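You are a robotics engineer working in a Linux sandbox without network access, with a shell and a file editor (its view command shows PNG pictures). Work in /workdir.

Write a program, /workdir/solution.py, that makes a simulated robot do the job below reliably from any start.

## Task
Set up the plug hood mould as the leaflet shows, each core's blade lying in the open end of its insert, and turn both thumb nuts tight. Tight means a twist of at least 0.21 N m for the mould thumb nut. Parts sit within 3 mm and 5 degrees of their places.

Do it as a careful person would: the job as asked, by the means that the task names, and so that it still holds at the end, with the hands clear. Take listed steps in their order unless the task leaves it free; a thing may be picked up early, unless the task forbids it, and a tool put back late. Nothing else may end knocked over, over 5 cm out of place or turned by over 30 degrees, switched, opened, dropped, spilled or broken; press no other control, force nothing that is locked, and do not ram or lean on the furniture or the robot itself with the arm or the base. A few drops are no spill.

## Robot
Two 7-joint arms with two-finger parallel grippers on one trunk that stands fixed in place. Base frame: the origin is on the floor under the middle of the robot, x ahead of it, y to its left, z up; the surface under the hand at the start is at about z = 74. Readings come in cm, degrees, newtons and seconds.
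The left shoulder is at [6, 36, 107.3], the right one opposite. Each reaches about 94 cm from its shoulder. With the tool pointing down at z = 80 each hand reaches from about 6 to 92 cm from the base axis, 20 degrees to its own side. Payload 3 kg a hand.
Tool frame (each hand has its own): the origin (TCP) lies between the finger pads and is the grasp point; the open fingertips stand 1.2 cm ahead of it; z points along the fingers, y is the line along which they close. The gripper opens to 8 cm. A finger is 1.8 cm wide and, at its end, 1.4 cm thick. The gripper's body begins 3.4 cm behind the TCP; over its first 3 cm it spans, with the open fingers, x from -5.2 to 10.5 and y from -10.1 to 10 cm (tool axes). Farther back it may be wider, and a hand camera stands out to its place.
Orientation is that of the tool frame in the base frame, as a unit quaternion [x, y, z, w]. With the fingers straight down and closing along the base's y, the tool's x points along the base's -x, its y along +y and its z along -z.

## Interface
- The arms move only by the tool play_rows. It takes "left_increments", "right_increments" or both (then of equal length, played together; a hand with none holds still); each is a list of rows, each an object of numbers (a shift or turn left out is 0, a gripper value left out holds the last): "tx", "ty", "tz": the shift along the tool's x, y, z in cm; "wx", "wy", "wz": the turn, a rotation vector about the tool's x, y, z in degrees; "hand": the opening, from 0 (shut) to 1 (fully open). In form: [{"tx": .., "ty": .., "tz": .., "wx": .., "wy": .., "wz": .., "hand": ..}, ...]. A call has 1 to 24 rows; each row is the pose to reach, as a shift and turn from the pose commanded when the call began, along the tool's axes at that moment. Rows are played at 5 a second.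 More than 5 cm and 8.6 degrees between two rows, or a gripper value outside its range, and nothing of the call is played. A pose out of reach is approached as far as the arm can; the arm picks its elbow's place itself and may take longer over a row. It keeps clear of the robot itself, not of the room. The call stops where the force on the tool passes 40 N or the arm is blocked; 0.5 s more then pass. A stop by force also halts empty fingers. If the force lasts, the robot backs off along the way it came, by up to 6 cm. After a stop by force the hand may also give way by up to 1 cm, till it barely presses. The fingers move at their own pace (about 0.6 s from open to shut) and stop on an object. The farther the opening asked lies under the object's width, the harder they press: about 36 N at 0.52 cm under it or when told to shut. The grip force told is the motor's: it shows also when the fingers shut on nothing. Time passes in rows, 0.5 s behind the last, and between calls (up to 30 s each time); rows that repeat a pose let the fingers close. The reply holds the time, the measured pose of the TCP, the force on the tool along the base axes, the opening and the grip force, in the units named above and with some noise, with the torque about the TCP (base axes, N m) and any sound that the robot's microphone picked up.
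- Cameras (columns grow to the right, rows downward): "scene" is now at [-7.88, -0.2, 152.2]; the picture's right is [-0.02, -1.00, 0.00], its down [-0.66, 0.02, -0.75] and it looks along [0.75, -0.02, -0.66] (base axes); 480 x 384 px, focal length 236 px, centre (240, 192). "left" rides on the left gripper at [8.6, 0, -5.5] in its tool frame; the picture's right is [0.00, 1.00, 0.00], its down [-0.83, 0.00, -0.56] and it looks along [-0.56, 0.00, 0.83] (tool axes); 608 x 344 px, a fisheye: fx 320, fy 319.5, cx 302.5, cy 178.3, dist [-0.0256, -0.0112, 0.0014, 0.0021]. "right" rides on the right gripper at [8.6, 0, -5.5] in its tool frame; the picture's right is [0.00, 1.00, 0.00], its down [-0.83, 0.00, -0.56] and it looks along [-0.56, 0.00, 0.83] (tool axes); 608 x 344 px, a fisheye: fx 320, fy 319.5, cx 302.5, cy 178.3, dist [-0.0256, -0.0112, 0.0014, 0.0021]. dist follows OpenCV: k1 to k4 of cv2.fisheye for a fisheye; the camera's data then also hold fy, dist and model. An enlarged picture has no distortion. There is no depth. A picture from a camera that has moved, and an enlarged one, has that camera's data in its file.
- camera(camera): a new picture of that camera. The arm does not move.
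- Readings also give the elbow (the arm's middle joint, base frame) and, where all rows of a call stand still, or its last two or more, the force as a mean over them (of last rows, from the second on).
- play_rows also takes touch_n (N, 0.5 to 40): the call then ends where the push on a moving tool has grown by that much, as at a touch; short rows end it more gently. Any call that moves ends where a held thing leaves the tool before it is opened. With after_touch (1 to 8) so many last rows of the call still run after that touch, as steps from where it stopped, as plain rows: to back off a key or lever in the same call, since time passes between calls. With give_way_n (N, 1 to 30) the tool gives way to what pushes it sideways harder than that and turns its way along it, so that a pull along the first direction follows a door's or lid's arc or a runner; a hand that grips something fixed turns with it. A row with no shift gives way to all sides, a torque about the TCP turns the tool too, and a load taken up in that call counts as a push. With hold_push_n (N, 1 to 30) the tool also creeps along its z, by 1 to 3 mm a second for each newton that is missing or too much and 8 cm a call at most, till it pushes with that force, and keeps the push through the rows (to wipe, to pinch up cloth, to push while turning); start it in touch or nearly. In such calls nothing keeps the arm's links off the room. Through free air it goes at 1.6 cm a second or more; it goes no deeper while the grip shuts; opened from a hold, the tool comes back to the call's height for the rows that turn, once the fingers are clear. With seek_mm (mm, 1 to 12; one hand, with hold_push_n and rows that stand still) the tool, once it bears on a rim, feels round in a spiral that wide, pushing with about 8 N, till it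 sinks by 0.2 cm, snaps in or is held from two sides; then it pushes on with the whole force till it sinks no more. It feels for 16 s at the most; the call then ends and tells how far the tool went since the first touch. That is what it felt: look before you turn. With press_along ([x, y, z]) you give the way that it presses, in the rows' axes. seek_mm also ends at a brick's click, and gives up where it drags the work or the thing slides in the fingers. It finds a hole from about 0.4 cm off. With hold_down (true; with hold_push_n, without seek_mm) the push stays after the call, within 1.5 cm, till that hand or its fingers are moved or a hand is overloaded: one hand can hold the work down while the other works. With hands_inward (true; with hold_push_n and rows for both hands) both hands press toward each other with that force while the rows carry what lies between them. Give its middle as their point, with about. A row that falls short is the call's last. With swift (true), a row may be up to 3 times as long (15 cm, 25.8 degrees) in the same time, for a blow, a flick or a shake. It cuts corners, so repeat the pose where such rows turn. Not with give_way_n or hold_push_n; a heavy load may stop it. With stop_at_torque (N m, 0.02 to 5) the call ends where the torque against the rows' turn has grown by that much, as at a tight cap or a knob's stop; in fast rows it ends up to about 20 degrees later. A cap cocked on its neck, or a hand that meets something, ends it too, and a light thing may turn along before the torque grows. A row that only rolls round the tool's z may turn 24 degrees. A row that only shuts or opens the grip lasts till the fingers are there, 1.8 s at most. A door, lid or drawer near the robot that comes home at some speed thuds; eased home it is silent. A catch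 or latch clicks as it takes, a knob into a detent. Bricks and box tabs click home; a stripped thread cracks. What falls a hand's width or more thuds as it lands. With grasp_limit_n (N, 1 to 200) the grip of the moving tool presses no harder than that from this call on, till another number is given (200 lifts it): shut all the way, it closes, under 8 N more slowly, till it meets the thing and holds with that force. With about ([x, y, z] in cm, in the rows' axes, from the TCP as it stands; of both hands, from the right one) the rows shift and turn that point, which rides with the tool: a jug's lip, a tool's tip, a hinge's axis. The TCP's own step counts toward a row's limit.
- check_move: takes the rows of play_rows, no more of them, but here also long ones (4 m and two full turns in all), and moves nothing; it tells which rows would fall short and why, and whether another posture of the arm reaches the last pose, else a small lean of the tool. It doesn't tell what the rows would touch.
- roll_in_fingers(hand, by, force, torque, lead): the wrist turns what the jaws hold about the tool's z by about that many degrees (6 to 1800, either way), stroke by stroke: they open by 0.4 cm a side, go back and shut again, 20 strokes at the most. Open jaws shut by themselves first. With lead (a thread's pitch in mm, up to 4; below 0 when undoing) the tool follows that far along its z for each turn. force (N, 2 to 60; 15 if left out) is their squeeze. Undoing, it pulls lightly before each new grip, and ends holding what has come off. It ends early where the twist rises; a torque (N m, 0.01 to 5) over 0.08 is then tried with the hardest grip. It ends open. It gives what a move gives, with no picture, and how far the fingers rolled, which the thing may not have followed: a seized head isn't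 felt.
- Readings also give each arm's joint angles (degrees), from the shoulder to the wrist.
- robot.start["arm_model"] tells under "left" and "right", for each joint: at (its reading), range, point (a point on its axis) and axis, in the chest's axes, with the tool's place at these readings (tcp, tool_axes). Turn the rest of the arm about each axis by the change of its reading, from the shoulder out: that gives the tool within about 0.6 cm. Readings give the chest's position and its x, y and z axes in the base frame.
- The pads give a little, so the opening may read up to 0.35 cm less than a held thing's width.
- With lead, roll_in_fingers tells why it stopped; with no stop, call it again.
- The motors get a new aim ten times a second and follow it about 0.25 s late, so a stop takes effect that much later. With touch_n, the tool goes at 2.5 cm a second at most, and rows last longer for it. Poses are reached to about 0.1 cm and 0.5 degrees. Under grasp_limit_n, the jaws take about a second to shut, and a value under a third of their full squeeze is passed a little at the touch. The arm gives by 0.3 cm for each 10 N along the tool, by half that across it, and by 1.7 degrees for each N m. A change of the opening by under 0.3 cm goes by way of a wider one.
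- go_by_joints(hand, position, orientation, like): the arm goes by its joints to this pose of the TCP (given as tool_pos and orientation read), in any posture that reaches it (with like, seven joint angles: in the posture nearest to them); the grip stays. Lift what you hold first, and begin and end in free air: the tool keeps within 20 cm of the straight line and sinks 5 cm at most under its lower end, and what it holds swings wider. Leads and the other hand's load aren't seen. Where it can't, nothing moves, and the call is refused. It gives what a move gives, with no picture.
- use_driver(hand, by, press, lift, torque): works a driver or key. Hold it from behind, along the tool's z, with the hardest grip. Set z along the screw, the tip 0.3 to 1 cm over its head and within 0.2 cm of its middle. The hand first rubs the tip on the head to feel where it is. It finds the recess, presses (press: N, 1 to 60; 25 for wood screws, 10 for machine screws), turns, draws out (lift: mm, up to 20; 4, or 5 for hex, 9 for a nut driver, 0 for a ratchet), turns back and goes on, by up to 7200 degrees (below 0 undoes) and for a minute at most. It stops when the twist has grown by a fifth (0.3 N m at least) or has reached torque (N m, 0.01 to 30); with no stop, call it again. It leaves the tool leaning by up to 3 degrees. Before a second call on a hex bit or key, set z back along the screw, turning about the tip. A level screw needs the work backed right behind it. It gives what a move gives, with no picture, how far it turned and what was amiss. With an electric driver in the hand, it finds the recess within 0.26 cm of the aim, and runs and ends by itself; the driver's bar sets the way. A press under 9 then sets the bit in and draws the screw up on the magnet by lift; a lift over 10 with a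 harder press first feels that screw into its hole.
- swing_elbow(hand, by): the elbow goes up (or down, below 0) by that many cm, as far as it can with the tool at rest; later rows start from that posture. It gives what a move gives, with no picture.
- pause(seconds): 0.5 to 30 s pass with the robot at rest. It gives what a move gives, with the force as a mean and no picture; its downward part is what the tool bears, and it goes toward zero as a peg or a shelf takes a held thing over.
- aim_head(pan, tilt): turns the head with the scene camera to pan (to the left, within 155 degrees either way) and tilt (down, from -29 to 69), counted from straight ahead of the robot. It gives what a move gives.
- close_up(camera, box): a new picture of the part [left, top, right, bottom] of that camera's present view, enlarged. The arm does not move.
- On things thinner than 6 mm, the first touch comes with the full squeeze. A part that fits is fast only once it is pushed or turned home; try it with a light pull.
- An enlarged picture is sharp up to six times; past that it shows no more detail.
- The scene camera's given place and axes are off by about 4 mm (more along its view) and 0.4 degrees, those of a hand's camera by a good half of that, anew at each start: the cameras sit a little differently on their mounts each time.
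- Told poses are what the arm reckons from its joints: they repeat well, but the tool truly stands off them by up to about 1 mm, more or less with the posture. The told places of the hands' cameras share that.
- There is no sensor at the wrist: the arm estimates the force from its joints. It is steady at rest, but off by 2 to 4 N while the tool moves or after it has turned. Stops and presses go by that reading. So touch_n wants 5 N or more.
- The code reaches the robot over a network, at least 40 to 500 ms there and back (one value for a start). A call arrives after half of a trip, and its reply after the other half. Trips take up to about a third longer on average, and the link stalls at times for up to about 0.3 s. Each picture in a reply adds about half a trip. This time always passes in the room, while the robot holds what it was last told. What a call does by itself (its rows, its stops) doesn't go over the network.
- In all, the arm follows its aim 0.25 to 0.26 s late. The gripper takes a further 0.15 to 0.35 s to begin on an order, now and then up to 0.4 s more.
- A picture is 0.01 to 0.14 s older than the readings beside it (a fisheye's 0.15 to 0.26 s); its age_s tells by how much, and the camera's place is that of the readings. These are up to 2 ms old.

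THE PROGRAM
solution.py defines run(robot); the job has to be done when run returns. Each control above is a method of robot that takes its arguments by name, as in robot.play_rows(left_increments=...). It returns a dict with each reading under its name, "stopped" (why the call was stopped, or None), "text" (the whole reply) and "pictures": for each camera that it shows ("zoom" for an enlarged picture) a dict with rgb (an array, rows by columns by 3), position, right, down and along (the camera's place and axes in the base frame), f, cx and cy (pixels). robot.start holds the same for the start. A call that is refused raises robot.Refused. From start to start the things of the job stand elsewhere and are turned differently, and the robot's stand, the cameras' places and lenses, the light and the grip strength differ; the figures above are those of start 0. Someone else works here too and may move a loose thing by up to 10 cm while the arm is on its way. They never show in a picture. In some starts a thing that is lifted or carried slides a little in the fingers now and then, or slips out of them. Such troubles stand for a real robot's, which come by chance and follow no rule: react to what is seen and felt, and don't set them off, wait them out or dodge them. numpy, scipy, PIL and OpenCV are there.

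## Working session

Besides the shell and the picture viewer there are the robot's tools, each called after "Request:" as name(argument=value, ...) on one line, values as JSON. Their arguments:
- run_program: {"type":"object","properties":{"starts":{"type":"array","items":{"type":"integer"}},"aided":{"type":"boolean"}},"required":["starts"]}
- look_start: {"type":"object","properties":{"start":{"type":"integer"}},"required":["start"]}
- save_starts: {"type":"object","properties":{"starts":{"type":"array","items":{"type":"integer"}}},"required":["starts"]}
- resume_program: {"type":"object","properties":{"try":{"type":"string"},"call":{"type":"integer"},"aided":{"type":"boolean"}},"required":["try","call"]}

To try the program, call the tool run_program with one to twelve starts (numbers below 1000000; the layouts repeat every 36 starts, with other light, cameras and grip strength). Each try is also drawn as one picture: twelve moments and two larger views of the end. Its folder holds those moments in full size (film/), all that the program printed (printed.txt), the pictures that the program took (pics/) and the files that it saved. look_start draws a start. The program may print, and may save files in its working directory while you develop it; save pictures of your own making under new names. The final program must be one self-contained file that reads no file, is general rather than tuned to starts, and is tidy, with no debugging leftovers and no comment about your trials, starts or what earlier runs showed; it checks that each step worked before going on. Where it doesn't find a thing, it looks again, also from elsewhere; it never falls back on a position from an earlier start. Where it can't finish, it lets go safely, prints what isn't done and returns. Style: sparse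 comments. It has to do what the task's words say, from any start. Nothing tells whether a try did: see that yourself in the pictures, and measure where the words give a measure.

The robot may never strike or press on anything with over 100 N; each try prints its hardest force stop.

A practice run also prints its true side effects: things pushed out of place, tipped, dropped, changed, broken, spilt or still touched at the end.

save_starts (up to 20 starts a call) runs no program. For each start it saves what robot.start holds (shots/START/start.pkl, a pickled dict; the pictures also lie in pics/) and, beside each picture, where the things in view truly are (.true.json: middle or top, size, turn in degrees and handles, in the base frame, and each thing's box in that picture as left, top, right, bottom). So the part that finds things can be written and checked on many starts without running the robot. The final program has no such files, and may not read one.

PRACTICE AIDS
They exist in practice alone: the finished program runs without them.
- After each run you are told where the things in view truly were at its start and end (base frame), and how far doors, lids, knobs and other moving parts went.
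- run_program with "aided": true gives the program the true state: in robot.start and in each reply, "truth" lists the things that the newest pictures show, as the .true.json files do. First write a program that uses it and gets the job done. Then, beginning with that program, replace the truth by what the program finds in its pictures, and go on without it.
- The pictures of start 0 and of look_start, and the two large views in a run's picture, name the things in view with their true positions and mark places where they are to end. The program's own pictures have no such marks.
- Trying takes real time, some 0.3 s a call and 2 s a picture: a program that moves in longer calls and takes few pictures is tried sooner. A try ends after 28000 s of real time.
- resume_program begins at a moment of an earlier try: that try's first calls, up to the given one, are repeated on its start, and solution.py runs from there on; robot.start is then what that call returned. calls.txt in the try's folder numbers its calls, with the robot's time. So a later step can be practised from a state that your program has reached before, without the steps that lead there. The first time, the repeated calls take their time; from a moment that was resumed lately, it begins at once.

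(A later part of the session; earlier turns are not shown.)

```bash
cd /workdir && cat src/d_find.py src/e_arm.py
```

```text
# ---------------------------------------------------------------- searching

COARSE = (0.5, 0.35, 0.25, 0.15, 0.1)


def best_of(things, count):
    return sorted(things, key=lambda thing: -thing.score)[:count]


def scan(view, kind, attitudes, centre, half, step=0.25):
    """Likely places within a rectangle on a level surface."""
    cell = min(24 * step, max(half))
    cells = grid(*[(np.arange(np.ceil(h / cell)) - (np.ceil(h / cell) - 1) / 2) * 2 * cell for h in half], [0])
    found = [thing for at in cells for thing in sweep_around(view, kind, attitudes, centre + at, cell, step, 3)]
    return [thing for thing in found if (np.abs(thing.middle - centre)[:2] < np.add(half, 0.3)).all()]


def find_fixture(view, kind, yaws, centre, half, least=0.33, **freedom):
    attitudes = [turn("z", yaw) for yaw in yaws]
    rough = best_of(scan(view, kind, attitudes, centre, half, 0.5), 3)
    nearer = [thing for r in rough for thing in sweep_around(view, kind, attitudes, r.pose[:3, 3], 2.5, count=2)]
    found = best_of([settle([view], thing, reaches=COARSE, **freedom) for thing in best_of(nearer, 4)], 1)
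    return found[0] if found and found[0].score > least else None


def find_leaflets(view, bolster):
    """The leaflets are the white sheets that lean back behind the work."""
    white = cv2.morphologyEx(view.rgb.min(2), cv2.MORPH_CLOSE, np.ones((5, 5)))
    white /= np.percentile(white, 97)
    slope, across, up = turn("y", 30), np.linspace(-20, 20, 14), np.linspace(0.5, 12, 7)
    inside = carry(slope, np.vstack([grid([0], across, [0.35]), grid([0], [-20.65, 20.65], up)]))
    outside = np.vstack([grid([-0.5], across, [0]), carry(slope, grid([0], [-21.35, 21.35], up))])
    places = grid(np.arange(12, 42, 0.4), np.arange(-75, 40, 0.4), [0])
    inner, outer = (sample(white, view.project(carry(bolster.pose, places[:, None] + p))) for p in (inside, outside))
    contrast, found = np.clip((inner - outer) / 0.15, -1, 1).mean(1) * np.median(inner, axis=1), []
    while contrast.max() > 0.36 and len(found) < 2:
        place = places[contrast.argmax()]
        found.append(settle([view], Thing("leaflet", bolster.pose @ shift(*place)), reaches=(1.2, 0.8) + COARSE))
        contrast[np.abs(places[:, 1] - place[1]) < 42] = 0
    return found


def overlap(a, b):
    if np.linalg.norm(a.middle - b.middle) > a.shape.radius + b.shape.radius:
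        return False
    return any(one.gap(carry(other.pose, np.vstack([other.shape.points, other.shape.skin])), 0) < -0.25
               for one, other in ((a, b), (b, a)))


def reversals(things):
    """An insert's outline is the same both ways round."""
    return [Thing(t.kind, about(t.middle, turn("z", 180)) @ t.pose) for t in things if "insert" in t.kind and t.score > 0.25]


def candidates(view, kind, rests, centre, half, known, count=8):
    """Fitted guesses for a part on a level surface, clear of the known things."""
    found = []
    for rest in rests:
        rough = best_of(scan(view, kind, attitudes_of(kind, rest), centre, half), 60)
        for thing in rough:
            thing.score *= colour_match(view, thing)
        free = (thing for thing in best_of(rough, 60) if not any(overlap(thing, other) for other in known))
        found += [settle([view], thing, known) for thing in itertools.islice(free, count)]
    return found + [settle([view], thing, known) for thing in reversals(found)]


def choose(found, wanted, eye, least=0.3):
    """The most plausible of the guesses: none in another's place, and no more of a kind than are wanted."""
    def clash(a, b):
        alike = abs(a.shape.radius - b.shape.radius) < 3
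        return overlap(a, b) or alike and np.linalg.norm(np.cross(a.middle - b.middle, unit(a.middle - eye))) < 0.9

    chosen = []
    for thing in sorted(found, key=lambda t: -t.evidence * t.score * (1 if t.tilt < 10 else 0.75)):
        if (thing.score > least and sum(other.kind == thing.kind for other in chosen) < wanted[thing.kind]
                and not any(clash(thing, other) for other in chosen)):
            chosen.append(thing)
    return chosen


def calibrate(views, sightings, bolster, mount_spread, bolster_spread):
    """The error of a camera's mount and the bolster's pose, from views and where each of them put the bolster."""
    spread, corners = np.r_[mount_spread, bolster_spread], bolster.shape.corners[:8]

    def model(x):
        return [(view, bolster.shape, inverse(view.told @ twist(x[:6])) @ bolster.pose @ twist(x[6:]), ()) for view in views]

    def misfit(x):
        return np.concatenate([(view.pixels(carry(seen, corners)) - view.project(carry(sighting.pose, corners))).ravel()
                               for (view, _, seen, _), sighting in zip(model(x), sightings)] + [3 * x / spread])

    x = adjust(model, spread, (0.25, 0.15, 0.1, 0.07), least_squares(misfit, np.zeros(12), x_scale=spread).x)
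    return twist(x[:6]), Thing("bolster", bolster.pose @ twist(x[6:]))


# ---------------------------------------------------------------- arms

def hull_points(boxes, spacing):
    clouds = []
    for box in np.reshape(boxes, (-1, 3, 2)):
        points = grid(*[np.linspace(a, b, int(np.ceil((b - a) / spacing)) + 1) for a, b in box])
        clouds.append(points[(np.isclose(points, box[:, 0]) | np.isclose(points, box[:, 1])).any(1)])
    return np.vstack(clouds)


DOWN = turn("y", 180)
FINGER = hull_points([-0.9, 0.9, 0, 1, -3.4, 1.2], 0.35)
FINGER[:, 1] *= np.interp(FINGER[:, 2], [-2.3, -0.55, 1.2], [2.6, 1.5, 1.42])
HAND = np.vstack([hull_points([[-2, 2, -10.1, 10.1, -10.7, -3.4], [-5.2, -2, -1.6, 1.6, -8, -4.2], [2, 8, -1.2, 1.2, -10, -7.2],
                               [-3.3, 3.3, 4, 9.3, -14, -10.5], [0, 0, -10.3, -4.5, -12.3, -11.4]], 0.9),
                  carry(shift(9.2, 0, -6.6) @ turn("y", -34), hull_points([-1.42, 1.42] * 3, 0.75)),
                  *[carry(turn("z", angle), grid([4.6], [0], range(-27, -10))) for angle in range(0, 360, 12)]])
LINK_RADIUS = 5.9
SHAPES["palm"] = Shape().box(-2.1, 2.1, -10.1, 10.1, -10, -3.3, edges=False)
SHAPES["finger"] = Shape().solid(FINGER[FINGER[:, 2] > -0.6]).solid(FINGER[FINGER[:, 2] < -0.4])


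def fingers(opening):
    one = FINGER + (0, opening / 2, 0)
    return np.vstack([one, one * (1, -1, 1)])


def between(start, end, stride, degrees=8.0, roll=None):
    """Evenly spaced poses up to end. roll says roughly how far the tool turns about its z on the way."""
    step = inverse(start) @ end
    lean = swing(UP, step[:3, 2])
    spin = heading(twist(np.r_[0, 0, 0, -lean]) @ step)
    if roll is not None:
        spin = roll + wrap(spin - roll)
    angle = abs(spin) + np.degrees(np.linalg.norm(lean))
    count = int(np.ceil(max(np.linalg.norm(step[:3, 3]) / stride, angle / degrees, 1e-6)))
    return [start @ twist(np.r_[step[:3, 3], lean] * t) @ turn("z", spin * t) for t in np.arange(1, count + 1) / count]


class Arm:
    def __init__(self, robot, side):
        self.robot, self.side, self.sign = robot, side, 1 if side == "left" else -1
        self.reading, self.mend = robot.start, np.eye(4)
        self.mount = inverse(self.pose) @ told_pose(robot.start["pictures"][side])
        self.lens = robot.start["pictures"][side]
        model, chest = robot.start["arm_model"][side], shift(*robot.start["chest position"])
        chest[:3, :3] = np.transpose(robot.start["chest axes"])
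        self.pivots, self.axes = carry(chest, model["point"]), unit(np.array(model["axis"]) @ chest[:3, :3].T)
        self.zero, self.tool = np.radians(model["at"]), self.pose
        self.low, self.high = np.radians(np.transpose(model["range"]) + [[5], [-5]])
        self.low[3] = np.radians(41)  # the arm is straight before the elbow reaches its stop
        self.home = shift(36, 48 * self.sign, 106) @ DOWN

    @property
    def pose(self):
        pose = shift(*self.reading[self.side + "_tool_pos"])
        pose[:3, :3] = Rotation.from_quat(self.reading[self.side + "_orientation"]).as_matrix()
        return pose

    @property
    def opening(self):
        return self.reading[self.side + "_gripper_width"]

    @property
    def squeeze(self):
        return self.reading[self.side + "_gripper_force"]

    @property
    def jaws(self):
        sides = [self.pose @ turn("z", angle) @ shift(y=self.opening / 2) for angle in (0, 180)]
        return [Thing("palm", self.pose)] + [Thing("finger", pose) for pose in sides]

    @property
    def joints(self):
        return np.radians(self.reading[self.side + "_joint angles"])

    def chain(self, joints):
        frames = [np.eye(4)]
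        for pivot, axis, angle in zip(self.pivots, self.axes, joints - self.zero):
            motion = twist([0, 0, 0, *axis * angle])
            motion[:3, 3] = pivot - motion[:3, :3] @ pivot
            frames.append(frames[-1] @ motion)
        turns, places = np.array(frames[:7])[:, :3, :3], np.array(frames[:7])[:, :3, 3]
        return frames[7] @ self.tool, (turns @ self.pivots[..., None])[..., 0] + places, (turns @ self.axes[..., None])[..., 0]

    def reaches(self, poses):
        """A quick test: whether the wrist can be near enough to the shoulder."""
        way = poses[..., :3, 3] - 20.7 * poses[..., :3, 2] - self.pivots[0]
        along = (way * poses[..., :3, 2]).sum(-1)
        return np.hypot(along, np.sqrt((way ** 2).sum(-1) - along ** 2) - 8.8) < 71.5

    def posture(self, pose, joints=None):
        """Joint angles that reach the pose, or None: those that follow from the given ones, else with the elbow up."""
        way = pose[:3, 3] - 20.7 * pose[:3, 2] - self.pivots[0]
        if not self.reaches(pose):
            return None
        following = joints is not None
        if not following:
            bearing = np.degrees(np.arctan2(way[1], way[0]))
            yaw = heading(twist(np.r_[0, 0, 0, swing(pose[:3, 2], -UP)]) @ pose @ DOWN)
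            out = np.hypot(*way[:2]) - 55
            joints = np.radians([-self.sign * bearing, 20 + 1.4 * out, 0, 125 - 2 * out, 0, 35,
                                 wrap(self.sign * (yaw - bearing) + 45) - 45])
        ease = np.ones(7) if following else np.array([1, 1, 0.25, 1, 0.6, 1, 1])
        for _ in range(16):
            tool, pivots, axes = self.chain(joints)
            error = np.r_[(pose[:3, 3] - tool[:3, 3]) / 30, cv2.Rodrigues(pose[:3, :3] @ tool[:3, :3].T)[0].ravel()]
            if np.linalg.norm(error) < 0.004:
                return joints if following or abs(joints[2]) < 1.3 else None
            rates = np.c_[np.cross(axes, tool[:3, 3] - pivots) / 30, axes].T * ease
            step = ease * (rates.T @ np.linalg.solve(rates @ rates.T + 2e-4 * np.eye(6), error))
            joints = np.clip(joints + step / max(1, 2.5 * np.abs(step).max()), self.low, self.high)
            if following:
                ease[(joints == self.low) | (joints == self.high)] = 0.03
        return None

    def strain(self, joints):
        margin = np.degrees(np.minimum(joints - self.low, self.high - joints))
        return np.maximum(1 - margin / 25, 0).sum() * 0.5 + 0.3 * (joints[2] ** 2 + 0.3 * joints[4] ** 2)

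    def links(self, joints):
        """Centres of balls that cover the wrist and the forearm."""
        tool, pivots, axes = self.chain(joints)
        wrist, elbow, bulge = pivots[4], pivots[3], -7.5 * self.sign * axes[5]
        return np.vstack([0.6 * wrist + 0.4 * carry(tool, (0, 0, -20.7)), np.linspace(wrist, elbow, 10),
                          np.linspace(wrist + bulge, (wrist + elbow + bulge) / 2, 5)])

    def play(self, poses, opening=None, **options):
        """Follows the poses. Returns why it stopped short, or None."""
        for first in range(0, len(poses), 20):
            steps = [untwist(inverse(self.pose) @ pose) for pose in poses[first:first + 20]]
            rows = [dict(zip(("tx", "ty", "tz", "wx", "wy", "wz"), np.r_[s[:3], np.degrees(s[3:])].tolist())) for s in steps]
            if self.send(rows, opening, **options):
                return self.reading["stopped"]
        return None

    def send(self, rows, opening=None, **options):
        if opening is not None:
            rows = [dict(row, hand=float(min(opening / 8, 1))) for row in rows]
        self.reading = self.robot.play_rows(**{self.side + "_increments": rows}, **options)
        return self.reading["stopped"]

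    def raise_elbow(self):
        if abs(np.sin(self.joints[1]) * np.sin(self.joints[2])) > 0.36:
            self.reading = self.robot.swing_elbow(hand=self.side, by=20)

    def unwind(self):
        self.reading = self.robot.go_by_joints(hand=self.side, position=self.home[:3, 3].tolist(), orientation=[0, 1, 0, 0],
                                               like=np.degrees(self.posture(self.home)).tolist())

    def glide(self, goal, stride=1.5):
        stopped = self.play(between(self.pose, goal, stride) + [goal])
        if stopped:
            raise Setback(stopped)

    def feel(self, goal, stride, force=7):
        """Moves toward the goal until it meets something."""
        return self.play(between(self.pose, goal, stride), touch_n=force)

    def seek(self):
        """Presses down lightly and feels round for the hole."""
        self.send([{}] * 3, hold_push_n=8, seek_mm=3, press_along=(-self.pose[2, :3]).tolist())

    def set_opening(self, opening):
        self.send([{}], opening)

    def roll(self, degrees, opening):
        angles = np.linspace(0, degrees, int(abs(degrees) / 23.9) + 2)
        if self.send([{"wz": float(wrap(angle))} for angle in angles], opening):
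            raise Setback(self.reading["stopped"])

    def roll_to_middle(self):
        """The roll about the tool's z that brings the last joint to the middle of its range."""
        return self.sign * np.degrees(self.joints[6] - (self.low[6] + self.high[6]) / 2)

    def turn_until(self, torque):
        """Screws on for a turn at the most. Tells whether the twist rose to the torque."""
        self.reading = self.robot.roll_in_fingers(hand=self.side, by=360, force=60, torque=torque, lead=10 * THREAD_PITCH)
        return "twist" in (self.reading["stopped"] or "")

    def facing(self, point, distance, yaw, pitch):
        """The pose of the tool in which its camera looks at the point."""
        attitude = turn("z", yaw) @ DOWN @ turn("y", pitch)
        return shift(*point - carry(attitude @ self.mount, UP * distance)) @ attitude

    def look(self, point, span):
        """An enlarged view of what lies within span of the point."""
        local = carry(inverse(self.pose @ self.mount), point)
        size = np.array(self.lens["rgb"].shape[1::-1])
        centre = unit(local[:2]) * self.lens["f"] * np.radians(angle_between(local, UP)) + (self.lens["cx"], self.lens["cy"])
        wide = np.clip(self.lens["f"] * span / max(local[2], 1), 60, 280)
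        centre = np.clip(centre, (wide, 30), size - (wide, 30))
        half = np.minimum(wide, np.minimum(centre, size - centre))
        reply = self.robot.close_up(camera=self.side, box=np.r_[centre - half, centre + half].tolist())
        return View(reply["pictures"]["zoom"], self.mend)
```

```bash
cd /workdir && cat src/f_plan.py
```

```text
# ---------------------------------------------------------------- planning

Seat = namedtuple("Seat", "kind pose depth")  # the pose on the bolster, and from how far above it the part is guided
Hold = namedtuple("Hold", "pose width cost slant")  # the tool in the part's frame, and its further slant while it closes
Move = namedtuple("Move", "cost arm thing hold pick opening target release way")  # way: "seat", "shift" or "drag"

SEATS = [Seat(kind, shift(x, side * y, z), depth) for kind, x, y, z, depth in [
    ("brass insert", ROW_X, POCKET_Y[1], FLOOR, 1.0),
    ("copper insert", ROW_X, POCKET_Y[0], FLOOR, 1.0),
    ("wide core", SOCKET_X, POCKET_Y[1], FLOOR, 1.0),
    ("slim core", SOCKET_X, POCKET_Y[0], FLOOR, 1.0),
    ("guide pin", ROW_X, PIN_Y, FLOOR, 1.0),
    ("top plate", ROW_X, 0, PLATE_TOP - 1.6, 3.4),
    ("sprue bush", ROW_X, 0, PLATE_TOP - 1.1, 1.1),
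    ("thumb nut", ROW_X, STUD_Y, PLATE_TOP, STUD_TOP - PLATE_TOP)] for side in (-1, 1)[:PARTS[kind]]]

# Two opposite faces of a part: a frame between them with y across, the width, their extent in x and z, the best point.
Grip = namedtuple("Grip", "frame width face best cost")
CROSSWISE, LENGTHWISE = np.eye(4), turn("z", 90)


def core_grips(blade):
    return [Grip(CROSSWISE, 1.6, (-0.8, 0.8, 0, 3.2), (0, 2.6), 0), Grip(LENGTHWISE, 1.6, (-0.8, 0.8, 3, 3.2), (0, 3.3), 0.7),
            Grip(shift(1.8) @ LENGTHWISE, 5.2, (-blade, blade, 1.9, 2.1), (0, 2), 0.7),
            *[Grip(CROSSWISE, 2 * blade, (2.8, 4.4, 1.9, 2.1), (x, 2), x / 2) for x in (3, 4.1)],
            *[Grip(turn("z", angle), 2.26 * np.cos(np.radians(45 - abs(angle))), (0, 0, 0.3, 3.1), (0, 2.5), 0.9)
              for angle in (-45, -32, -18, 18, 32, 45)]]


INSERT_GRIPS = [Grip(LENGTHWISE, 4, (-1.2, 1.2, 0, 2), (0, 1.6), 0), Grip(CROSSWISE, 2.4, (-2, 2, 0, 2), (0, 1.6), 0.2)]
GRIPS = {"brass insert": INSERT_GRIPS, "copper insert": INSERT_GRIPS, "wide core": core_grips(0.58),
         "slim core": core_grips(0.33), "guide pin": [Grip(CROSSWISE, 1.2, (0, 0, 0.3, 3.3), (0, 2.8), 0)],
         "top plate": [Grip(LENGTHWISE, 4.4, (x - 0.3, x + 0.3, 0.4, 1.3), (x, 1.5), abs(x) / 10) for x in (0, -7, 7, -11, 11)],
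         "sprue bush": [Grip(CROSSWISE, 2.8, (0, 0, 1.1, 2.45), (0, 2.1), 0)],
         "thumb nut": [Grip(CROSSWISE, 3, (0, 0, 0.53, 1.57), (0, 1.4), 0)]}
PAD, PAD_HALF, HOVER, MOST_LEAN = 0.33, 0.875, 6.0, 68
TIGHT, ROOMY = np.array([0.06, 0.12, 0.1]), np.array([0.6, 2.0, 3.0])  # room for the fingers, the hand and the arm


def bite(pads, attitude, face):
    """How deeply square pads with these middles overlap the face."""
    low, high, axes = np.array(face[::2]), np.array(face[1::2]), attitude[:3:2, :3:2]
    off, half = pads[..., ::2] - (low + high) / 2, (high - low) / 2
    return np.minimum(PAD_HALF + half @ np.abs(axes) - np.abs(off @ axes), PAD_HALF * np.abs(axes[0]).sum() + half - np.abs(off)).min(-1)


def holds_between(kind, floors, square, step):
    """Holds that keep the fingers above two planes of the part's frame: the surface it leaves and the one it goes to."""
    holds, ticks = [], np.arange(-22, 13) * 0.1
    offsets = grid([0] if square and kind in ("top plate", "thumb nut") else ticks[10:], [0], ticks)
    for grip in GRIPS[kind]:
        if square and abs(wrap(4 * heading(grip.frame))) > 1:
            continue
        points, planes = offsets + (grip.best[0], 0, grip.best[1]), floors @ grip.frame
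        points = points[bite(points, np.eye(4), grip.face) > 0]
        heights, astray = points @ planes[:, :3].T + planes[:, 3], np.linalg.norm(points[:, ::2] - grip.best, axis=1)
        slants = [0] if square else np.arange(-22.5, 23, step) * (0.55 if grip.width > 2 else 1.3)
        for flip, pitch, slant in itertools.product((0, 180), np.arange(0, 360, step), slants):
            attitude = turn("z", flip) @ turn("y", pitch)
            ups = planes[:, :3] @ (attitude @ turn("x", slant))[:3, :3]
            if ups[:, 2].max() > -np.cos(np.radians(MOST_LEAN)):
                continue
            free = heights + ((fingers(grip.width + 0.8 + 0.6 * bool(slant)) - UP * PAD) @ ups.T).min(0)
            uneven = grip.width / 2 * np.tan(np.radians(slant)) * attitude[:3, 2]
            depth = bite(np.array([points - uneven, points + uneven]), attitude, grip.face).min(0)
            cost = (grip.cost + 0.4 * astray + 3 * np.maximum(PAD_HALF - depth, 0) + (1 + abs(slant) / 15) * bool(slant)
                    + 2 * np.maximum(0.3 - free, 0).sum(1))
            cost[(free.min(1) < 0.13) | (depth < 0.39)] = np.inf
            if cost.min() < np.inf:
                half = turn("x", slant / 2)  # the part may or may not square itself to slanted pads
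                holds += [Hold(grip.frame @ shift(*points[i]) @ attitude @ half @ shift(z=-PAD), grip.width, cost[i],
                               about(UP * PAD, half)) for i in {(cost - k * free.sum(1)).argmin() for k in (0, 0.8, 5)}]
    return holds


def lean_of(tools):
    return np.degrees(np.arccos(np.clip(-tools[..., 2, 2], -1, 1)))


def alike(kind, pose):
    """The poses in which the part looks the same and has a level y axis if it is round."""
    if kind not in ROUND:
        return [pose, pose @ turn("z", 180)] if kind == "top plate" else [pose]
    if abs(pose[2, 2]) > 0.98:
        return [pose @ turn("z", spin - heading(pose)) for spin in range(0, 360, 15)]
    return [pose @ turn("z", np.degrees(np.arctan2(pose[2, 1], pose[2, 0])))]


class Bench:
    """What is known to stand where, and the ways of the hands among it."""

    def __init__(self, arms):
        self.arms, self.active = arms, None
        self.level, self.bolster = BENCH_HEIGHT, None
        self.fixtures, self.loose, self.done = [], [], []

    @property
    def seated(self):
        return [Thing(seat.kind, self.bolster.pose @ seat.pose) for seat in self.done]

    @property
    def standing(self):
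        return [self.bolster] + self.fixtures + self.seated

    def gap(self, points, things, limit):
        low, high = points.min(0), points.max(0)
        for thing in things:
            if max((low - thing.high).max(), (thing.low - high).max()) < max(limit, 0):
                limit = thing.gap(points, limit)
        return limit

    def room(self, tool, near, links, things, limits=ROOMY):
        hand = carry(tool, HAND)
        return np.array([self.gap(carry(tool, near), things, limits[0]),
                         self.gap(hand, things, min(limits[1], hand[:, 2].min() - self.level)),
                         self.gap(links, things, min(limits[2] + LINK_RADIUS, links[:, 2].min() - self.level)) - LINK_RADIUS])

    def effort(self, arm, tool, part, openings, others):
        """How awkward it is to have the fingers round the part there, and the best of the openings."""
        best, hand = (np.inf, None), carry(tool, HAND)
        if hand[:, 2].min() < self.level + TIGHT[1] or self.gap(hand, others + [part], TIGHT[1]) < TIGHT[1]:
            return best
        distance, angle = separation(arm.pose, tool)
        joints = arm.posture(tool, arm.joints if distance < 9 and angle < 20 else None)
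        if joints is None:
            return best
        for rank, opening in enumerate(openings):
            tips = carry(tool, fingers(opening))
            if tips[:, 2].min() < self.level + 0.12 or part.gap(tips, 0.2) < 0.12:
                continue
            room = self.room(tool, fingers(opening), arm.links(joints), others)
            if (room > TIGHT).all():
                cramp = 1.5 * ((1 - room / ROOMY) ** 2).sum() + 20 * max(0.55 - room[1:].min(), 0)
                best = min(best, (arm.strain(joints) + cramp + 0.15 * rank, opening))
            if room[0] >= ROOMY[0] or (room[1:] <= TIGHT[1:]).any():
                break
        return best

    def others(self, thing):
        return self.standing + [other for other in self.loose if other is not thing]

    def landing(self, arm, thing, hold, start, targets):
        """The easiest target for a held part: the effort, the target and the opening that lets go."""
        best = np.inf, None, None
        for turning, i in sorted((separation(start, pose @ hold.pose)[1] / 600, i) for i, pose in enumerate(targets)):
            if turning < best[0] and arm.reaches(targets[i] @ hold.pose):
                effort, release = self.effort(arm, targets[i] @ hold.pose, Thing(thing.kind, targets[i]),
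                                              hold.width + np.array([1.2, 0.7, 0.4]), self.others(thing))
                if effort + turning < best[0]:
                    best = effort + turning, targets[i], release
        return best

    def transfer(self, thing, targets, floor, way, ceiling=np.inf, step=7.5):
        """The easiest move with one grip to any of the targets, which are all tilted alike, if it costs under ceiling."""
        starts, options, best = np.array(alike(thing.kind, thing.pose)), [], None
        floors = np.array([starts[0][2] - (0, 0, 0, thing.low[2]), targets[0][2] - (0, 0, 0, floor)])
        most = {"thumb nut": 1, "top plate": 8}.get(thing.kind, 62) if way == "seat" else MOST_LEAN
        for hold in holds_between(thing.kind, floors, way == "seat", step):
            picks, ends = starts[:(len(starts) + 1) // 2] @ hold.pose @ hold.slant, np.array(targets) @ hold.pose
            leans = np.array([lean_of(picks[0]), lean_of(ends[0])])
            if leans[1] > most or abs(hold.pose[1, 3]) > 3 and way != "drag":
                continue
            cost = hold.cost + (leans / 60 + (leans / 50) ** 2).sum() + ((leans[1] / 32) ** 2 if way == "seat" else 2.5)
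            options += [(cost + 0.3 * (arm is not self.active), arm, hold, picks[arm.reaches(picks)])
                        for arm in self.arms if arm.reaches(picks).any() and arm.reaches(ends).any()]
        others = self.others(thing)
        for cost, arm, hold, picks in sorted(options, key=lambda option: option[0]):
            if cost >= ceiling:
                break
            if thing.shape.gap(carry(hold.pose @ inverse(hold.slant), fingers(hold.width + 0.3)), 0.1) < 0.1:
                continue
            ways = []
            for tool in picks:
                effort, opening = self.effort(arm, tool, thing, hold.width + np.array([2.2, 1.4, 0.8]), others)
                ways.append((cost + effort + separation(arm.pose, tool)[1] / 400, tool, opening))
            cost, pick, opening = min(ways, key=lambda option: option[0])
            effort, target, release = self.landing(arm, thing, hold, pick, targets if cost < ceiling else [])
            if cost + effort < ceiling:
                best = Move(cost + effort, arm, thing, hold, pick, opening, target, release, way)
                ceiling = 0.93 * best.cost
        return best

    def free_poses(self, thing, attitude):
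        """Poses at a free spot in front of the bolster, or beside it."""
        others, long = self.others(thing), thing.kind == "top plate"
        outline = grid([0], np.linspace(-12, 12, 13) if long else [0], [1])
        spots = carry(self.bolster.pose, grid(np.arange(-22, 5, 2), np.arange(-24, 25, 2), [0]))
        wish = 0.8 * carry(self.bolster.pose, (-18, 0, 0)) + 0.2 * thing.middle
        spot = max(spots, key=lambda at: 8 * self.gap(at + outline, others, 6) + 3 * self.gap(at + outline, self.standing, 13)
                   - np.linalg.norm(at - wish))
        yaws = range(0, 360, 180 if long else 15)
        return [shift(spot[0], spot[1], self.level) @ resting(thing.kind, turn("z", yaw) @ attitude) for yaw in yaws]

    def slid_poses(self, thing, distance):
        """The poses that the part can be drawn to, that far toward the robot."""
        others, outline = self.others(thing), carry(thing.pose, thing.shape.points)
        slides = [distance * turn("z", bearing)[:3, 0] for bearing in (180, 155, 205, 130, 230)]
        return [shift(*slide) @ thing.pose for slide in slides if self.gap(outline + slide, [self.bolster], 3) > 1.2
                and all(self.gap(outline + t * slide, others, 1) > 0.5 for t in np.linspace(0.2, 1, 6))]

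    def seating(self, thing, seat):
        floor = seat.pose[2, 3] + self.level + (seat.depth if seat.depth < 2 else 0)
        return self.transfer(thing, alike(thing.kind, self.bolster.pose @ seat.pose), floor, "seat")

    def relocation(self, thing, attitude, **search):
        return self.transfer(thing, self.free_poses(thing, attitude), self.level, "shift", **search)

    def drag(self, thing, seat):
        """A move that draws the plate nearer by one end, if it can to where its middle is within reach."""
        moves, place = [], self.loose.index(thing)
        for target in (pose for distance in (9, 7, 5.5, 4, 2.5) for pose in self.slid_poses(thing, distance)):
            move = self.transfer(thing, [target], self.level, "drag")
            if move:
                self.loose[place] = Thing(thing.kind, target)
                after = self.seating(self.loose[place], seat) or self.relocation(self.loose[place], np.eye(4))
                self.loose[place] = thing
                moves.append(move._replace(cost=move.cost + (after.cost if after else target[0, 3])))
        return min(moves, key=lambda move: move.cost, default=None)

    def plan(self, thing, seat):
        """A move to the seat or, where no grip suits both ends, to a spot from which it goes better."""
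        move = self.seating(thing, seat)
        if not move or move.cost > 3:
            move = self.relocation(thing, np.eye(4), ceiling=move.cost if move else np.inf) or move
        if thing.kind == "top plate" and thing.tilt < 5 and (not move or move.cost > 7):
            return self.drag(thing, seat) or move
        sides = [("y", 90), ("y", -90)] if thing.kind in ROUND else [("x", 90), ("x", -90), ("y", -90)]
        for side in sides if thing.tilt > 100 else ():
            move = move or self.relocation(thing, turn(*side))
        if not move or thing.tilt < 5 and move.cost > 9:
            return self.relocation(thing, alike(thing.kind, thing.pose)[0], ceiling=move.cost if move else np.inf, step=2.5) or move
        return move

    def route(self, arm, goal, near):
        """Poses that take the tool to the goal, as low as clears everything. near: the fingers and their load."""
        start, end = arm.pose, arm.posture(goal)
        if end is None:
            raise Setback("a pose is out of reach")
        roll = -arm.sign * np.degrees(end[6] - arm.joints[6] + (end[4] * np.cos(end[5]) - arm.joints[4] * np.cos(arm.joints[5])))
        front = carry(self.bolster.pose, (-6, 8 * arm.sign, 12))
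        best = np.inf, None
        for via in (None, start[:3, 3], goal[:3, 3], (start[:3, 3] + goal[:3, 3]) / 2, front):
            corners = [start, start.copy(), goal.copy(), goal]
            if via is not None:
                corners[1][:3, 3] = corners[2][:3, 3] = via
            poses = [start] + [pose for a, b, hint in zip(corners, corners[1:], (None, roll, None))
                               if not np.allclose(a, b) for pose in between(a, b, 2.5, 7, hint)]
            best = min(best, self.lifted(arm, poses, near), key=lambda option: option[0])
            if best[0] < 12:
                break
        if best[1] is None:
            raise Setback("there is no clear way for the arm")
        return best[1]

    def lifted(self, arm, poses, near):
        """Raises the poses over what is in the way. Gives a cost and the raised path."""
        things, wish = self.standing + self.loose, np.array([1.5, 2.0, 2.0])
        joints, lifts, squeeze = arm.joints, [], 0
        for i, pose in enumerate(poses):
            joints = arm.posture(pose, joints)
            if joints is None:
                return np.inf, None
            links, tried = arm.links(joints), []
            least = max(self.level + 4.6 - carry(pose, near)[:, 2].min(), 0)
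            for lift in least + np.array([0, 1, 2, 3, 4, 5.5, 7, 9, 12, 15, 18, 22]):
                room = self.room(shift(z=lift) @ pose, near, links + UP * lift, things, wish)
                if room.min() > (0.3 if 0 < i < len(poses) - 1 else 0):
                    tried.append((lift + 16 * (1 - room / wish).max() ** 2, lift))
                if tried and min(tried)[0] < lift + 1:
                    break
            if not tried:
                return np.inf, None
            lifts.append(min(tried)[1])
            squeeze = max(squeeze, min(tried)[0] - lifts[-1])
        apart = np.abs(np.subtract.outer(np.arange(len(poses)), np.arange(len(poses))))
        lifts = np.maximum((np.array(lifts) - 0.7 * np.maximum(apart - 1, 0)).max(1), 0)
        path = [poses[0]] + [shift(z=lift) @ pose for lift, pose in zip(lifts, poses)] + [poses[-1]]
        return (lifts.max() + 2 * squeeze + len(poses) / 15,
                [pose for a, b in zip(path, path[1:]) for pose in between(a, b, 2.8)])
```

```bash
cd /workdir && cat src/g_job.py
```

```text
# ---------------------------------------------------------------- looking round

LOOKALIKES = {"brass insert": "copper insert", "copper insert": "brass insert", "wide core": "slim core",
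              "slim core": "wide core", "thumb nut": "sprue bush", "sprue bush": "thumb nut"}


def flattened(thing, level):
    return Thing(thing.kind, shift(*thing.pose[:2, 3], level) @ turn("z", heading(thing.pose)), thing.score)


class Scout(Bench):
    """Moves the hands about and finds the things."""

    def __init__(self, robot):
        super().__init__([Arm(robot, "left"), Arm(robot, "right")])
        self.robot, self.head_mend = robot, None
        self.load = None  # the held part, posed in the tool's frame
        self.inspected, self.decoys, self.setbacks = [], [], 0

    def travel(self, arm, goal, opening=None):
        if self.active not in (None, arm):
            self.park()
        self.active = arm
        near = np.vstack([fingers(arm.opening)[::3], fingers(opening or arm.opening)[1::3]])
        if self.load:
            near = np.vstack([near, carry(self.load.pose, np.vstack([self.load.shape.corners, self.load.shape.points]))])
        stopped = arm.play(self.route(arm, goal, near) + [goal] * 2, opening)
        distance, angle = separation(arm.pose, goal)
        if stopped or distance > 1 or angle > 5:
            raise Setback(stopped or "the arm fell short")
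        arm.raise_elbow()

    def park(self):
        arm = self.active
        if not arm:
            return
        try:
            self.travel(arm, arm.home)
        except Setback:
            arm.feel(shift(z=max(arm.home[2, 3] - arm.pose[2, 3], 0)) @ arm.pose, 0.5, 15)
        if separation(arm.pose, arm.home)[0] > 3 or abs(arm.joints[2]) > 0.8:
            arm.unwind()
        self.active = None

    def overview(self):
        lens = self.robot.start["pictures"]["scene"]
        size = np.array(lens["rgb"].shape[1::-1]) * lens["f"] / 1060
        middles = grid([0, -0.95, 0.95], [-0.46, 0.47]) * size + (lens["cx"], lens["cy"])
        boxes = [np.r_[at - size / 2, at + size / 2].tolist() for at in middles]
        return stitch([self.robot.close_up(camera="scene", box=box)["pictures"]["zoom"] for box in boxes])

    def begin(self):
        """Finds the bolster, calibrates the three cameras on it, and then finds the parts."""
        self.park()
        for arm in self.arms:
            arm.play(between(arm.pose, arm.home, 4))
        self.robot.aim_head(pan=(0, 12, -12)[self.setbacks % 3], tilt=46)
        picture = self.overview()
        view, ahead = View(picture), np.array([66, 0, self.level])
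        sighting = (find_fixture(view, "bolster", range(-30, 31, 2), ahead, (24, 36), rise=0.5)
                    or find_fixture(view, "bolster", range(0, 360, 2), ahead, (36, 60), rise=0.5))
        if not sighting:
            raise Setback("the bolster is not in sight")
        self.bolster = flattened(sighting, self.level)
        self.map_fixtures(view)
        self.level = np.mean([self.calibrate_hand(arm) for arm in self.arms[::-1]])
        self.bolster = flattened(self.bolster, self.level)
        self.head_mend, _ = calibrate([view], [sighting], self.bolster, [0.4, 0.4, 0.6] + [0.007] * 3, [0.03] * 3 + [1e-3] * 3)
        self.survey(picture)

    def calibrate_hand(self, arm):
        """Learns how the hand's camera truly sits by looking at the bolster from all round. Gives the bench's height."""
        views, sightings = [], []
        for yaw, pitch, distance in ((-50, 0, 19), (0, 0, 18), (60, -15, 21), (120, 25, 17)):
            middle = carry(self.bolster.pose, (0, 2 * arm.sign, SLAB_TOP))
            self.travel(arm, arm.facing(middle, distance, -arm.sign * yaw, pitch), 8)
            view = arm.look(middle, 14)
            sighting = find_fixture(view, "bolster", heading(self.bolster.pose) + np.arange(-2, 3), self.bolster.pose[:3, 3],
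                                    (2.5, 2.5), rise=0.3, lean=0.005)
            if sighting:
                views.append(view)
                sightings.append(sighting)
                self.bolster = flattened(sighting, self.level)
        if len(views) < 3:
            raise Setback(f"the {arm.side} hand's camera does not make out the bolster")
        arm.mend, bolster = calibrate(views, sightings, self.bolster, [0.25] * 3 + [0.005] * 3, [1, 1, 0.07, 1e-3, 1e-3, 0.05])
        self.bolster = flattened(bolster, self.level)
        return bolster.pose[2, 3]

    def map_fixtures(self, view):
        centre, yaws = carry(self.bolster.pose, (8, -5, 0)), heading(self.bolster.pose) + np.arange(-9, 10, 3)
        found = [find_fixture(view, kind, yaws, centre, (24, 48)) for kind in ("pin block", "bush block", "rack")]
        self.fixtures = find_leaflets(view, self.bolster) + [thing for thing in found if thing]

    def follow_bolster(self, view):
        stayed = settle([view], self.bolster, self.seated)
        guesses = scan(view, "bolster", attitudes_of("bolster"), self.bolster.pose[:3, 3], (12, 12))
        best = best_of([stayed] + [settle([view], guess, reaches=COARSE) for guess in best_of(guesses, 4)], 1)[0]
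        distance, angle = separation(best.pose, self.bolster.pose)
        if best.score > 0.3 and (distance > 0.25 or angle > 1):
            self.bolster = flattened(best, self.level)

    def guesses(self, view, kind, rests, centre, half, known, anywhere=False):
        """Where a part may be on the bench or, if anywhere, also on top of the other things."""
        surfaces = [(centre, half)]
        for thing in known if anywhere else ():
            if thing.kind in DECKS:
                surfaces.append((np.r_[thing.middle[:2], thing.low[2] + DECKS[thing.kind]], (thing.high - thing.low)[:2] / 2))
        return [thing for at, extent in surfaces for thing in candidates(view, kind, rests, at, extent, known)
                if not any(np.linalg.norm(thing.middle - decoy) < 1.2 for decoy in self.decoys)]

    def survey(self, picture, fallen=None):
        """Lists the loose parts. One kind of them may have fallen and lie anyhow."""
        view = View(picture, self.head_mend)
        self.follow_bolster(view)
        self.map_fixtures(view)
        checks = [(thing, settle([view], thing, self.standing)) for thing in self.loose if thing in self.inspected]
        self.loose = [thing for thing, seen in checks if seen.score > 0.4 and separation(thing.pose, seen.pose)[0] < 0.5]
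        wanted = Counter(PARTS) - Counter(thing.kind for thing in self.done + self.loose)
        centre, found = carry(self.bolster.pose, (-2, 0, 0)), []
        for kind in wanted:
            rests = RESTS[kind][:None if kind == fallen else 2 if kind in ("guide pin", "sprue bush") else 1]
            found += self.guesses(view, kind, rests, centre, (36, 42), self.standing + self.loose, kind == fallen)
        self.loose += choose(found, wanted, view.eye)
        note("survey", self.fixtures, view=view, things=self.loose + self.standing)

    def search(self, kind, near):
        """Looks the bench over with the hands' cameras, from the point near outward."""
        spots = carry(self.bolster.pose, grid([-20, -2, 14], [-26, -9, 9, 27], [0]))
        for spot in sorted(spots, key=lambda at: np.linalg.norm(at - near)):
            arm = self.arms[int(spot[1] < 0)]
            for pose in (arm.facing(spot, distance, 0, pitch) for distance in (23, 30) for pitch in (25, 10, -5)):
                joints = arm.posture(pose)
                if joints is not None and (self.room(pose, fingers(8), arm.links(joints), self.standing) > 0.9 * ROOMY).all():
                    self.travel(arm, pose, 8)
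                    view, known = arm.look(spot, 15), self.standing + self.loose + arm.jaws
                    found = choose(self.guesses(view, kind, RESTS[kind], spot, (12, 12), known, True), PARTS, view.eye, 0.5)[:1]
                    self.loose += found
                    if found:
                        return
                    break

    def inspect(self, arm, thing):
        """Takes a close look at a loose part and notes how it lies."""
        self.loose.remove(thing)
        view = arm.look(thing.middle, min(thing.shape.radius + 3, 11))
        blockers, askew = self.standing + arm.jaws, thing.low[2] > self.level + 0.5
        levels = [self.level, thing.low[2]] if askew else [self.level]
        found = [settle([view], guess, blockers, rise=0.05)
                 for kind in {thing.kind, LOOKALIKES.get(thing.kind, thing.kind)} for rest in RESTS[kind] for level in levels
                 for guess in sweep_around(view, kind, attitudes_of(kind, rest), np.r_[thing.middle[:2], level], 2.1, 0.15)]
        found += [settle([view], guess, blockers, rise=0.05) for guess in reversals(found)]
        if askew:
            found += [settle([view], guess, blockers, rise=0.15, lean=0.1) for guess in best_of(found, 3) + [thing]]
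        best = choose(found, PARTS, view.eye, 0.45)[:1]
        if not best:
            self.decoys.append(thing.middle)
        else:
            self.loose = [other for other in self.loose if not overlap(other, best[0])] + best
            self.inspected += best
            if best[0].kind == thing.kind:
                return best[0]
        raise Setback(f"the {thing.kind} is not where it was seen")

    def regard_load(self, arm, view, blockers, spins=()):
        """Notes how the part sits in the fingers, where it may have slid, or spun about its own axis."""
        kind, tool = self.load.kind, arm.pose

        def fitted(pose, spread):
            def moved(x):
                return tool @ about(UP * PAD, twist(x)) @ inverse(tool) @ pose

            x = adjust(lambda x: [(view, SHAPES[kind], inverse(view.pose) @ moved(x), blockers)], spread, (0.3, 0.2, 0.12, 0.07))
            return Thing(kind, moved(x), support(view, Thing(kind, moved(x)), blockers)[0])

        stayed = fitted(tool @ self.load.pose, [0.08, 0.08, 0.06, 0.008, 0.01, 0.008])
        turned = [tool @ about(UP * PAD, turn("y", angle)) @ self.load.pose for angle in range(-30, 31, 3)]
        turned += [tool @ self.load.pose @ turn("z", angle) for angle in spins]
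        slides = grid(np.arange(-9, 10) * 0.1, [0], np.arange(-9, 10) * 0.1) @ tool[:3, :3].T
        guesses = best_of([guess for pose in turned for guess in sweep(view, kind, [pose], slides, 0.1)], 4) + [stayed]
        slid = best_of([fitted(guess.pose, [0.3, 0.08, 0.3, 0.01, 0.04, 0.01]) for guess in guesses], 1)[0]
        best = slid if slid.score > 1.15 * stayed.score + 0.04 else stayed
        note("load", inverse(tool) @ stayed.pose @ inverse(self.load.pose), stayed.score, "slid" + "!" * (best is slid),
             inverse(tool) @ slid.pose @ inverse(self.load.pose), slid.score, best, view=view, things=[best])
        if best.score > 0.3:
            self.load = Thing(kind, inverse(tool) @ best.pose)
        return best.score

    def aim(self, arm, seat):
        """Looks at the held part and its seat together. Gives the pose of the bolster as this hand sees it."""
        view = arm.look(carry(arm.pose @ self.load.pose, (0, 0, 0.3)), 7)
        mould = [self.bolster] + self.seated
        if self.regard_load(arm, view, mould + arm.jaws) < 0.3:
            raise Setback(f"the {seat.kind} sits badly in the fingers")
        base = mould.pop(-1 if seat.kind == "sprue bush" else 0)
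        blockers = mould + arm.jaws + [Thing(seat.kind, arm.pose @ self.load.pose)]
        spot = carry(self.bolster.pose @ seat.pose, UP * seat.depth)
        x = adjust(lambda x: [(view, base.shape, inverse(view.pose) @ about(spot, twist(x)) @ base.pose, blockers)],
                   [0.2, 0.2, 0.06, 0.002, 0.002, 0.006], (0.35, 0.25, 0.15, 0.1, 0.07))
        seen = Thing(base.kind, about(spot, twist(x)) @ base.pose)
        note("aim", twist(x), support(view, seen, blockers), view=view, things=[blockers[-1], seen])
        if support(view, seen, blockers)[1] < 0:
            raise Setback("the bolster is not where it was seen")
        return about(spot, twist(x * (1, 1, 1, 0, 0, 1))) @ self.bolster.pose

    def view_seat(self, arm, kind, pose):
        """Looks at a part that was let go at pose. Gives whether it is there, and the part as seen, if at all."""
        expected, blockers = Thing(kind, pose), [self.bolster] + self.seated + arm.jaws
        view = arm.look(expected.middle, min(expected.shape.radius + 3, 11))
        there = settle([view], expected, blockers, (0.2, 0.12, 0.08))
        astray = [settle([view], Thing(kind, shift(z=rise) @ pose), blockers, rise=0.1, lean=0.05) for rise in (0.5, 1)]
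        astray = [thing for thing in astray if np.linalg.norm(np.cross(thing.middle - there.middle, unit(there.middle - view.eye))) > 0.2]
        astray += [settle([view], thing, blockers) for thing in reversals([there])]
        best = max([there] + astray, key=lambda thing: thing.score * (1.15 if thing is there else 1))
        note("seat", there, there.middle - expected.middle, astray, view=view, things=[best])
        if best.score < 0.25:
            return False, None
        return best is there and np.linalg.norm(there.middle - expected.middle) < 0.28, best
```

```bash
cd /workdir && cat src/h_run.py
```

```text
# ---------------------------------------------------------------- the job

STROKE, TIGHT_TORQUE = 285, 0.3
NUT_TOOL = shift(z=2.05) @ DOWN  # high enough for the fingertips to pass over the guide pin
MOST_SETBACKS = 9


class Job(Scout):
    def __init__(self, robot):
        super().__init__(robot)
        self.move, self.shifts = None, 0
        self.nut = None  # a nut that is on its stud but not tight yet: the arm, its final pose, and how far it has to go

    def hover_over(self, arm, move):
        """A pose above the grip from which to look, shifted aside where things are close."""
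        joints, others = arm.posture(move.pick), self.others(move.thing)

        def ease(offset):
            room = self.room(shift(*offset) @ move.pick, fingers(5), arm.links(joints) + offset, others)
            return (room / ROOMY).min() - 0.1 * np.hypot(*offset[:2]) + arm.reaches(shift(*offset) @ move.pick)

        offsets = grid([0, -1, 1], [0, -1, 1], [HOVER])
        return shift(*offsets[0] if joints is None else max(offsets, key=ease)) @ move.pick

    def approach(self, things, planner):
        """Brings a hand over the easiest of the things. Gives the move to make with it, or None."""
        for looks in range(5):
            move = min(filter(None, map(planner, things)), key=lambda option: option.cost, default=None)
            if not move:
                return None
            distance, angle = separation(move.arm.pose, shift(z=HOVER) @ move.pick)
            if not looks or distance > 2.5 or angle > 17:
                self.travel(move.arm, self.hover_over(move.arm, move), max(move.opening, 5))
                if looks < 3:
                    things = [self.inspect(move.arm, move.thing)]
                    continue
            return move

    def next_move(self, seat):
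        things = [thing for thing in self.loose if thing.kind == seat.kind]
        if not things:
            raise Setback(f"no {seat.kind} is in sight")
        perched = [thing for thing in things if thing.low[2] > self.level + 0.5]
        move = self.approach(perched or things, lambda thing: self.plan(thing, seat))
        if not move:
            neighbours = [other for other in self.loose if any(0 < np.linalg.norm(other.middle - thing.middle) - 1
                                                               < thing.shape.radius + 5 for thing in things)]
            move = self.approach(neighbours, lambda thing: self.relocation(thing, alike(thing.kind, thing.pose)[0]))
        if not move:
            self.decoys += [thing.middle for thing in things if thing not in self.inspected]
            raise Setback(f"no {seat.kind} is within reach")
        return move

    def check_grip(self):
        hold = self.move.hold
        if not 0.7 * hold.width - 0.25 < self.move.arm.opening < hold.width + 0.3 + 3 * abs(hold.slant[1, 2]):
            raise Setback(f"the {self.move.thing.kind} is not in the fingers")

    def pick(self, move):
        arm, thing, self.move = move.arm, move.thing, move
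        above = self.hover_over(arm, move)
        arm.play(between(arm.pose, above, 1) + [above] * 3, move.opening)
        for height, stride in ((3, 0.5), (0, 0.5), (0, 0.2)):
            if height or separation(arm.pose, move.pick)[0] > 0.25:
                arm.feel(shift(z=height) @ move.pick, stride, 8)
        if separation(arm.pose, move.pick)[0] > 0.25:
            raise Setback(f"the fingers met something on the way to the {thing.kind}")
        arm.glide(move.pick)
        self.loose.remove(thing)
        arm.set_opening(0)
        self.check_grip()
        off = untwist(inverse(arm.pose) @ move.pick) * (1, 0, 1, 0, 1, 0)
        self.load = Thing(thing.kind, twist(off) @ inverse(move.hold.pose))
        if move.way != "drag":
            arm.glide(shift(z=3) @ arm.pose, 1)
            self.check_grip()

    def let_go(self, arm, opening):
        arm.set_opening(opening)
        self.load = None
        arm.glide(shift(z=HOVER) @ arm.pose, 0.8)

    def set_down(self, arm, target, release):
        self.travel(arm, shift(z=1.5) @ target @ inverse(self.load.pose))
        spins = range(-45, 46, 3) if "core" in self.load.kind else ()
        self.regard_load(arm, arm.look(carry(arm.pose, self.load.middle), 7), arm.jaws, spins)
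        goal = target @ inverse(self.load.pose)
        arm.glide(shift(z=0.8) @ goal, 0.5)
        for _ in range(2):
            if arm.pose[2, 3] > goal[2, 3] + 0.15:
                arm.feel(shift(z=-0.1) @ goal, 0.15)
        self.loose.append(Thing(self.load.kind, target))
        self.let_go(arm, release)

    def draw_near(self, move):
        move.arm.feel(shift(*move.target[:2, 3] - move.thing.pose[:2, 3], 0.05) @ move.arm.pose, 0.5, 15)
        self.loose.append(Thing(self.load.kind, shift(*move.arm.pose[:2, 3] - move.pick[:2, 3]) @ move.thing.pose))
        self.let_go(move.arm, move.release)

    def insert(self, move, seat):
        """Lowers the held part into its seat. Gives the seat's pose as this hand sees it and how far short it stopped."""
        arm, place = move.arm, inverse(self.bolster.pose) @ move.target
        home, entered = {"top plate": (0.2, 0.9), "thumb nut": (1, 1.6)}.get(seat.kind, (0.12, 0.5))
        self.travel(arm, shift(z=seat.depth + 1.1) @ move.target @ inverse(self.load.pose))
        for attempt in range(4):
            target = self.aim(arm, seat) @ place
            goal = target @ inverse(self.load.pose)
            if separation(arm.pose, goal)[1] < 2.5:
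                arm.glide(shift(z=seat.depth + 0.3) @ goal, 0.4)
                for push in range(3 if attempt else 2):
                    if push and attempt and arm.pose[2, 3] - goal[2, 3] > entered:
                        arm.seek()
                    if arm.pose[2, 3] - goal[2, 3] > home:
                        arm.feel(shift(z=goal[2, 3] - 0.2 - arm.pose[2, 3]) @ arm.pose if push and attempt else shift(z=-0.2) @ goal, 0.12)
                    self.check_grip()
                note("short", arm.pose[:3, 3] - goal[:3, 3])
                if arm.pose[2, 3] - goal[2, 3] < entered:
                    return target, arm.pose[2, 3] - goal[2, 3]
            arm.glide(shift(z=goal[2, 3] + seat.depth + 0.9 - arm.pose[2, 3]) @ arm.pose, 0.5)
            arm.glide(shift(z=seat.depth + 0.9) @ goal, 0.5)
        raise Setback(f"the {seat.kind} does not go in")

    def install(self, seat):
        move = self.next_move(seat)
        self.pick(move)
        if move.way == "seat":
            target, short = self.insert(move, seat)
            if seat.kind == "thumb nut":
                self.nut, self.load = (move.arm, target, short), None
                return
            self.let_go(move.arm, move.release)
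            seated, seen = self.view_seat(move.arm, seat.kind, target)
            if not seated:
                self.loose += [seen] if seen else []
                self.inspected.append(seen)
                raise Setback(f"the {seat.kind} does not sit in its place")
            self.tick_off(seat)
        elif move.way == "drag":
            self.draw_near(move)
        else:
            self.set_down(move.arm, move.target, move.release)
        self.shifts += move.way != "seat"
        if self.shifts > 5:
            raise Setback(f"no good grip on the {seat.kind} is found")

    def tighten(self, seat):
        """Runs the nut down in long strokes, then turns it until the wrist feels it tight."""
        arm, target, short = self.nut

        def tool(rise):
            return shift(*target[:3, 3] + UP * max(rise, 0)) @ turn("z", heading(arm.pose @ DOWN)) @ NUT_TOOL

        def stroke(degrees, rise):
            arm.roll(arm.roll_to_middle() - degrees / 2, 4)
            arm.glide(tool(rise))
            arm.set_opening(0)
            if arm.opening < 2:
                self.nut = None
                raise Setback("the thumb nut is not on its stud")
            arm.roll(degrees, 0)

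        if separation(arm.pose, tool(short))[0] > 2:
            self.travel(arm, tool(4), 5)
            arm.feel(tool(short), 0.4)
        for done in range(int(short / (THREAD_PITCH * STROKE / 360))):
            self.nut = arm, target, short - (done + 1) * THREAD_PITCH * STROKE / 360
            stroke(STROKE, self.nut[2] - 0.1)
        for _ in range(6):
            arm.roll(arm.roll_to_middle(), 4)
            arm.glide(tool(0))
            if arm.turn_until(TIGHT_TORQUE):
                break
        else:
            raise Setback("the thumb nut does not get tight")
        stroke(96, 0)
        self.let_go(arm, 4.2)
        seated, seen = self.view_seat(arm, seat.kind, target)
        if not seated:
            self.nut = arm, target, 0.3
            raise Setback("the thumb nut is not down on the plate")
        self.nut = None
        self.tick_off(seat)

    def tick_off(self, seat):
        self.done.append(seat)
        self.setbacks, self.shifts, self.decoys = 0, 0, []

    def free_hand(self):
        """Puts down whatever the working hand holds and takes the hand away."""
        arm = self.active
        if not arm:
            return
        arm.send([{}] * 3)
        if self.load and arm.opening < 0.3:
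            self.load = None
        if not self.load and arm.opening > 0.3 and arm.squeeze > 5:
            arm.set_opening(arm.opening + 1)
        if arm.pose[2, 3] < self.level + 9:
            arm.feel(shift(z=3.5) @ arm.pose, 0.5, 20)
        if self.load:
            held, hold = Thing(self.load.kind, arm.pose @ self.load.pose), self.move.hold._replace(pose=inverse(self.load.pose))
            targets = self.free_poses(held, self.move.target)
            _, target, release = min((self.landing(arm, held, one, arm.pose, targets) for one in (hold, self.move.hold)),
                                     key=lambda option: option[0])
            if target is None:
                raise Setback(f"there is nowhere to put the {held.kind} down")
            self.set_down(arm, target, release)
        self.park()

    def recover(self, seat):
        near = (self.active.pose if self.active else self.bolster.pose)[:3, 3]
        self.free_hand()
        if self.nut:
            return
        self.survey(self.overview(), seat.kind)
        guesses = [thing for thing in self.loose if thing.kind == seat.kind]
        if not guesses or len(self.decoys) in (2, 5) and not any(thing in self.inspected for thing in guesses):
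            self.loose = [thing for thing in self.loose if thing not in guesses]
            self.search(seat.kind, near)

    def work(self):
        troubled = False
        while len(self.done) < len(SEATS) and self.setbacks < MOST_SETBACKS:
            seat = SEATS[len(self.done)]
            try:
                if self.head_mend is None:
                    self.begin()
                elif troubled:
                    self.recover(seat)
                elif self.nut:
                    self.tighten(seat)
                else:
                    self.install(seat)
                troubled = False
            except (Setback, self.robot.Refused) as trouble:
                print(f"Setback with the {seat.kind}: {trouble}")
                self.setbacks, troubled = self.setbacks + 1, True

    def finish(self):
        for _ in range(3):
            try:
                self.free_hand()
            except (Setback, self.robot.Refused) as trouble:
                print(f"Setback while clearing the hands: {trouble}")
        left = [seat.kind for seat in SEATS[len(self.done):]]
        print("Not done: " + ", ".join(left) if left else "The mould is set up and both thumb nuts are tight.")


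def run(robot):
    job = Job(robot)
    try:
        job.work()
    finally:
        job.finish()
```

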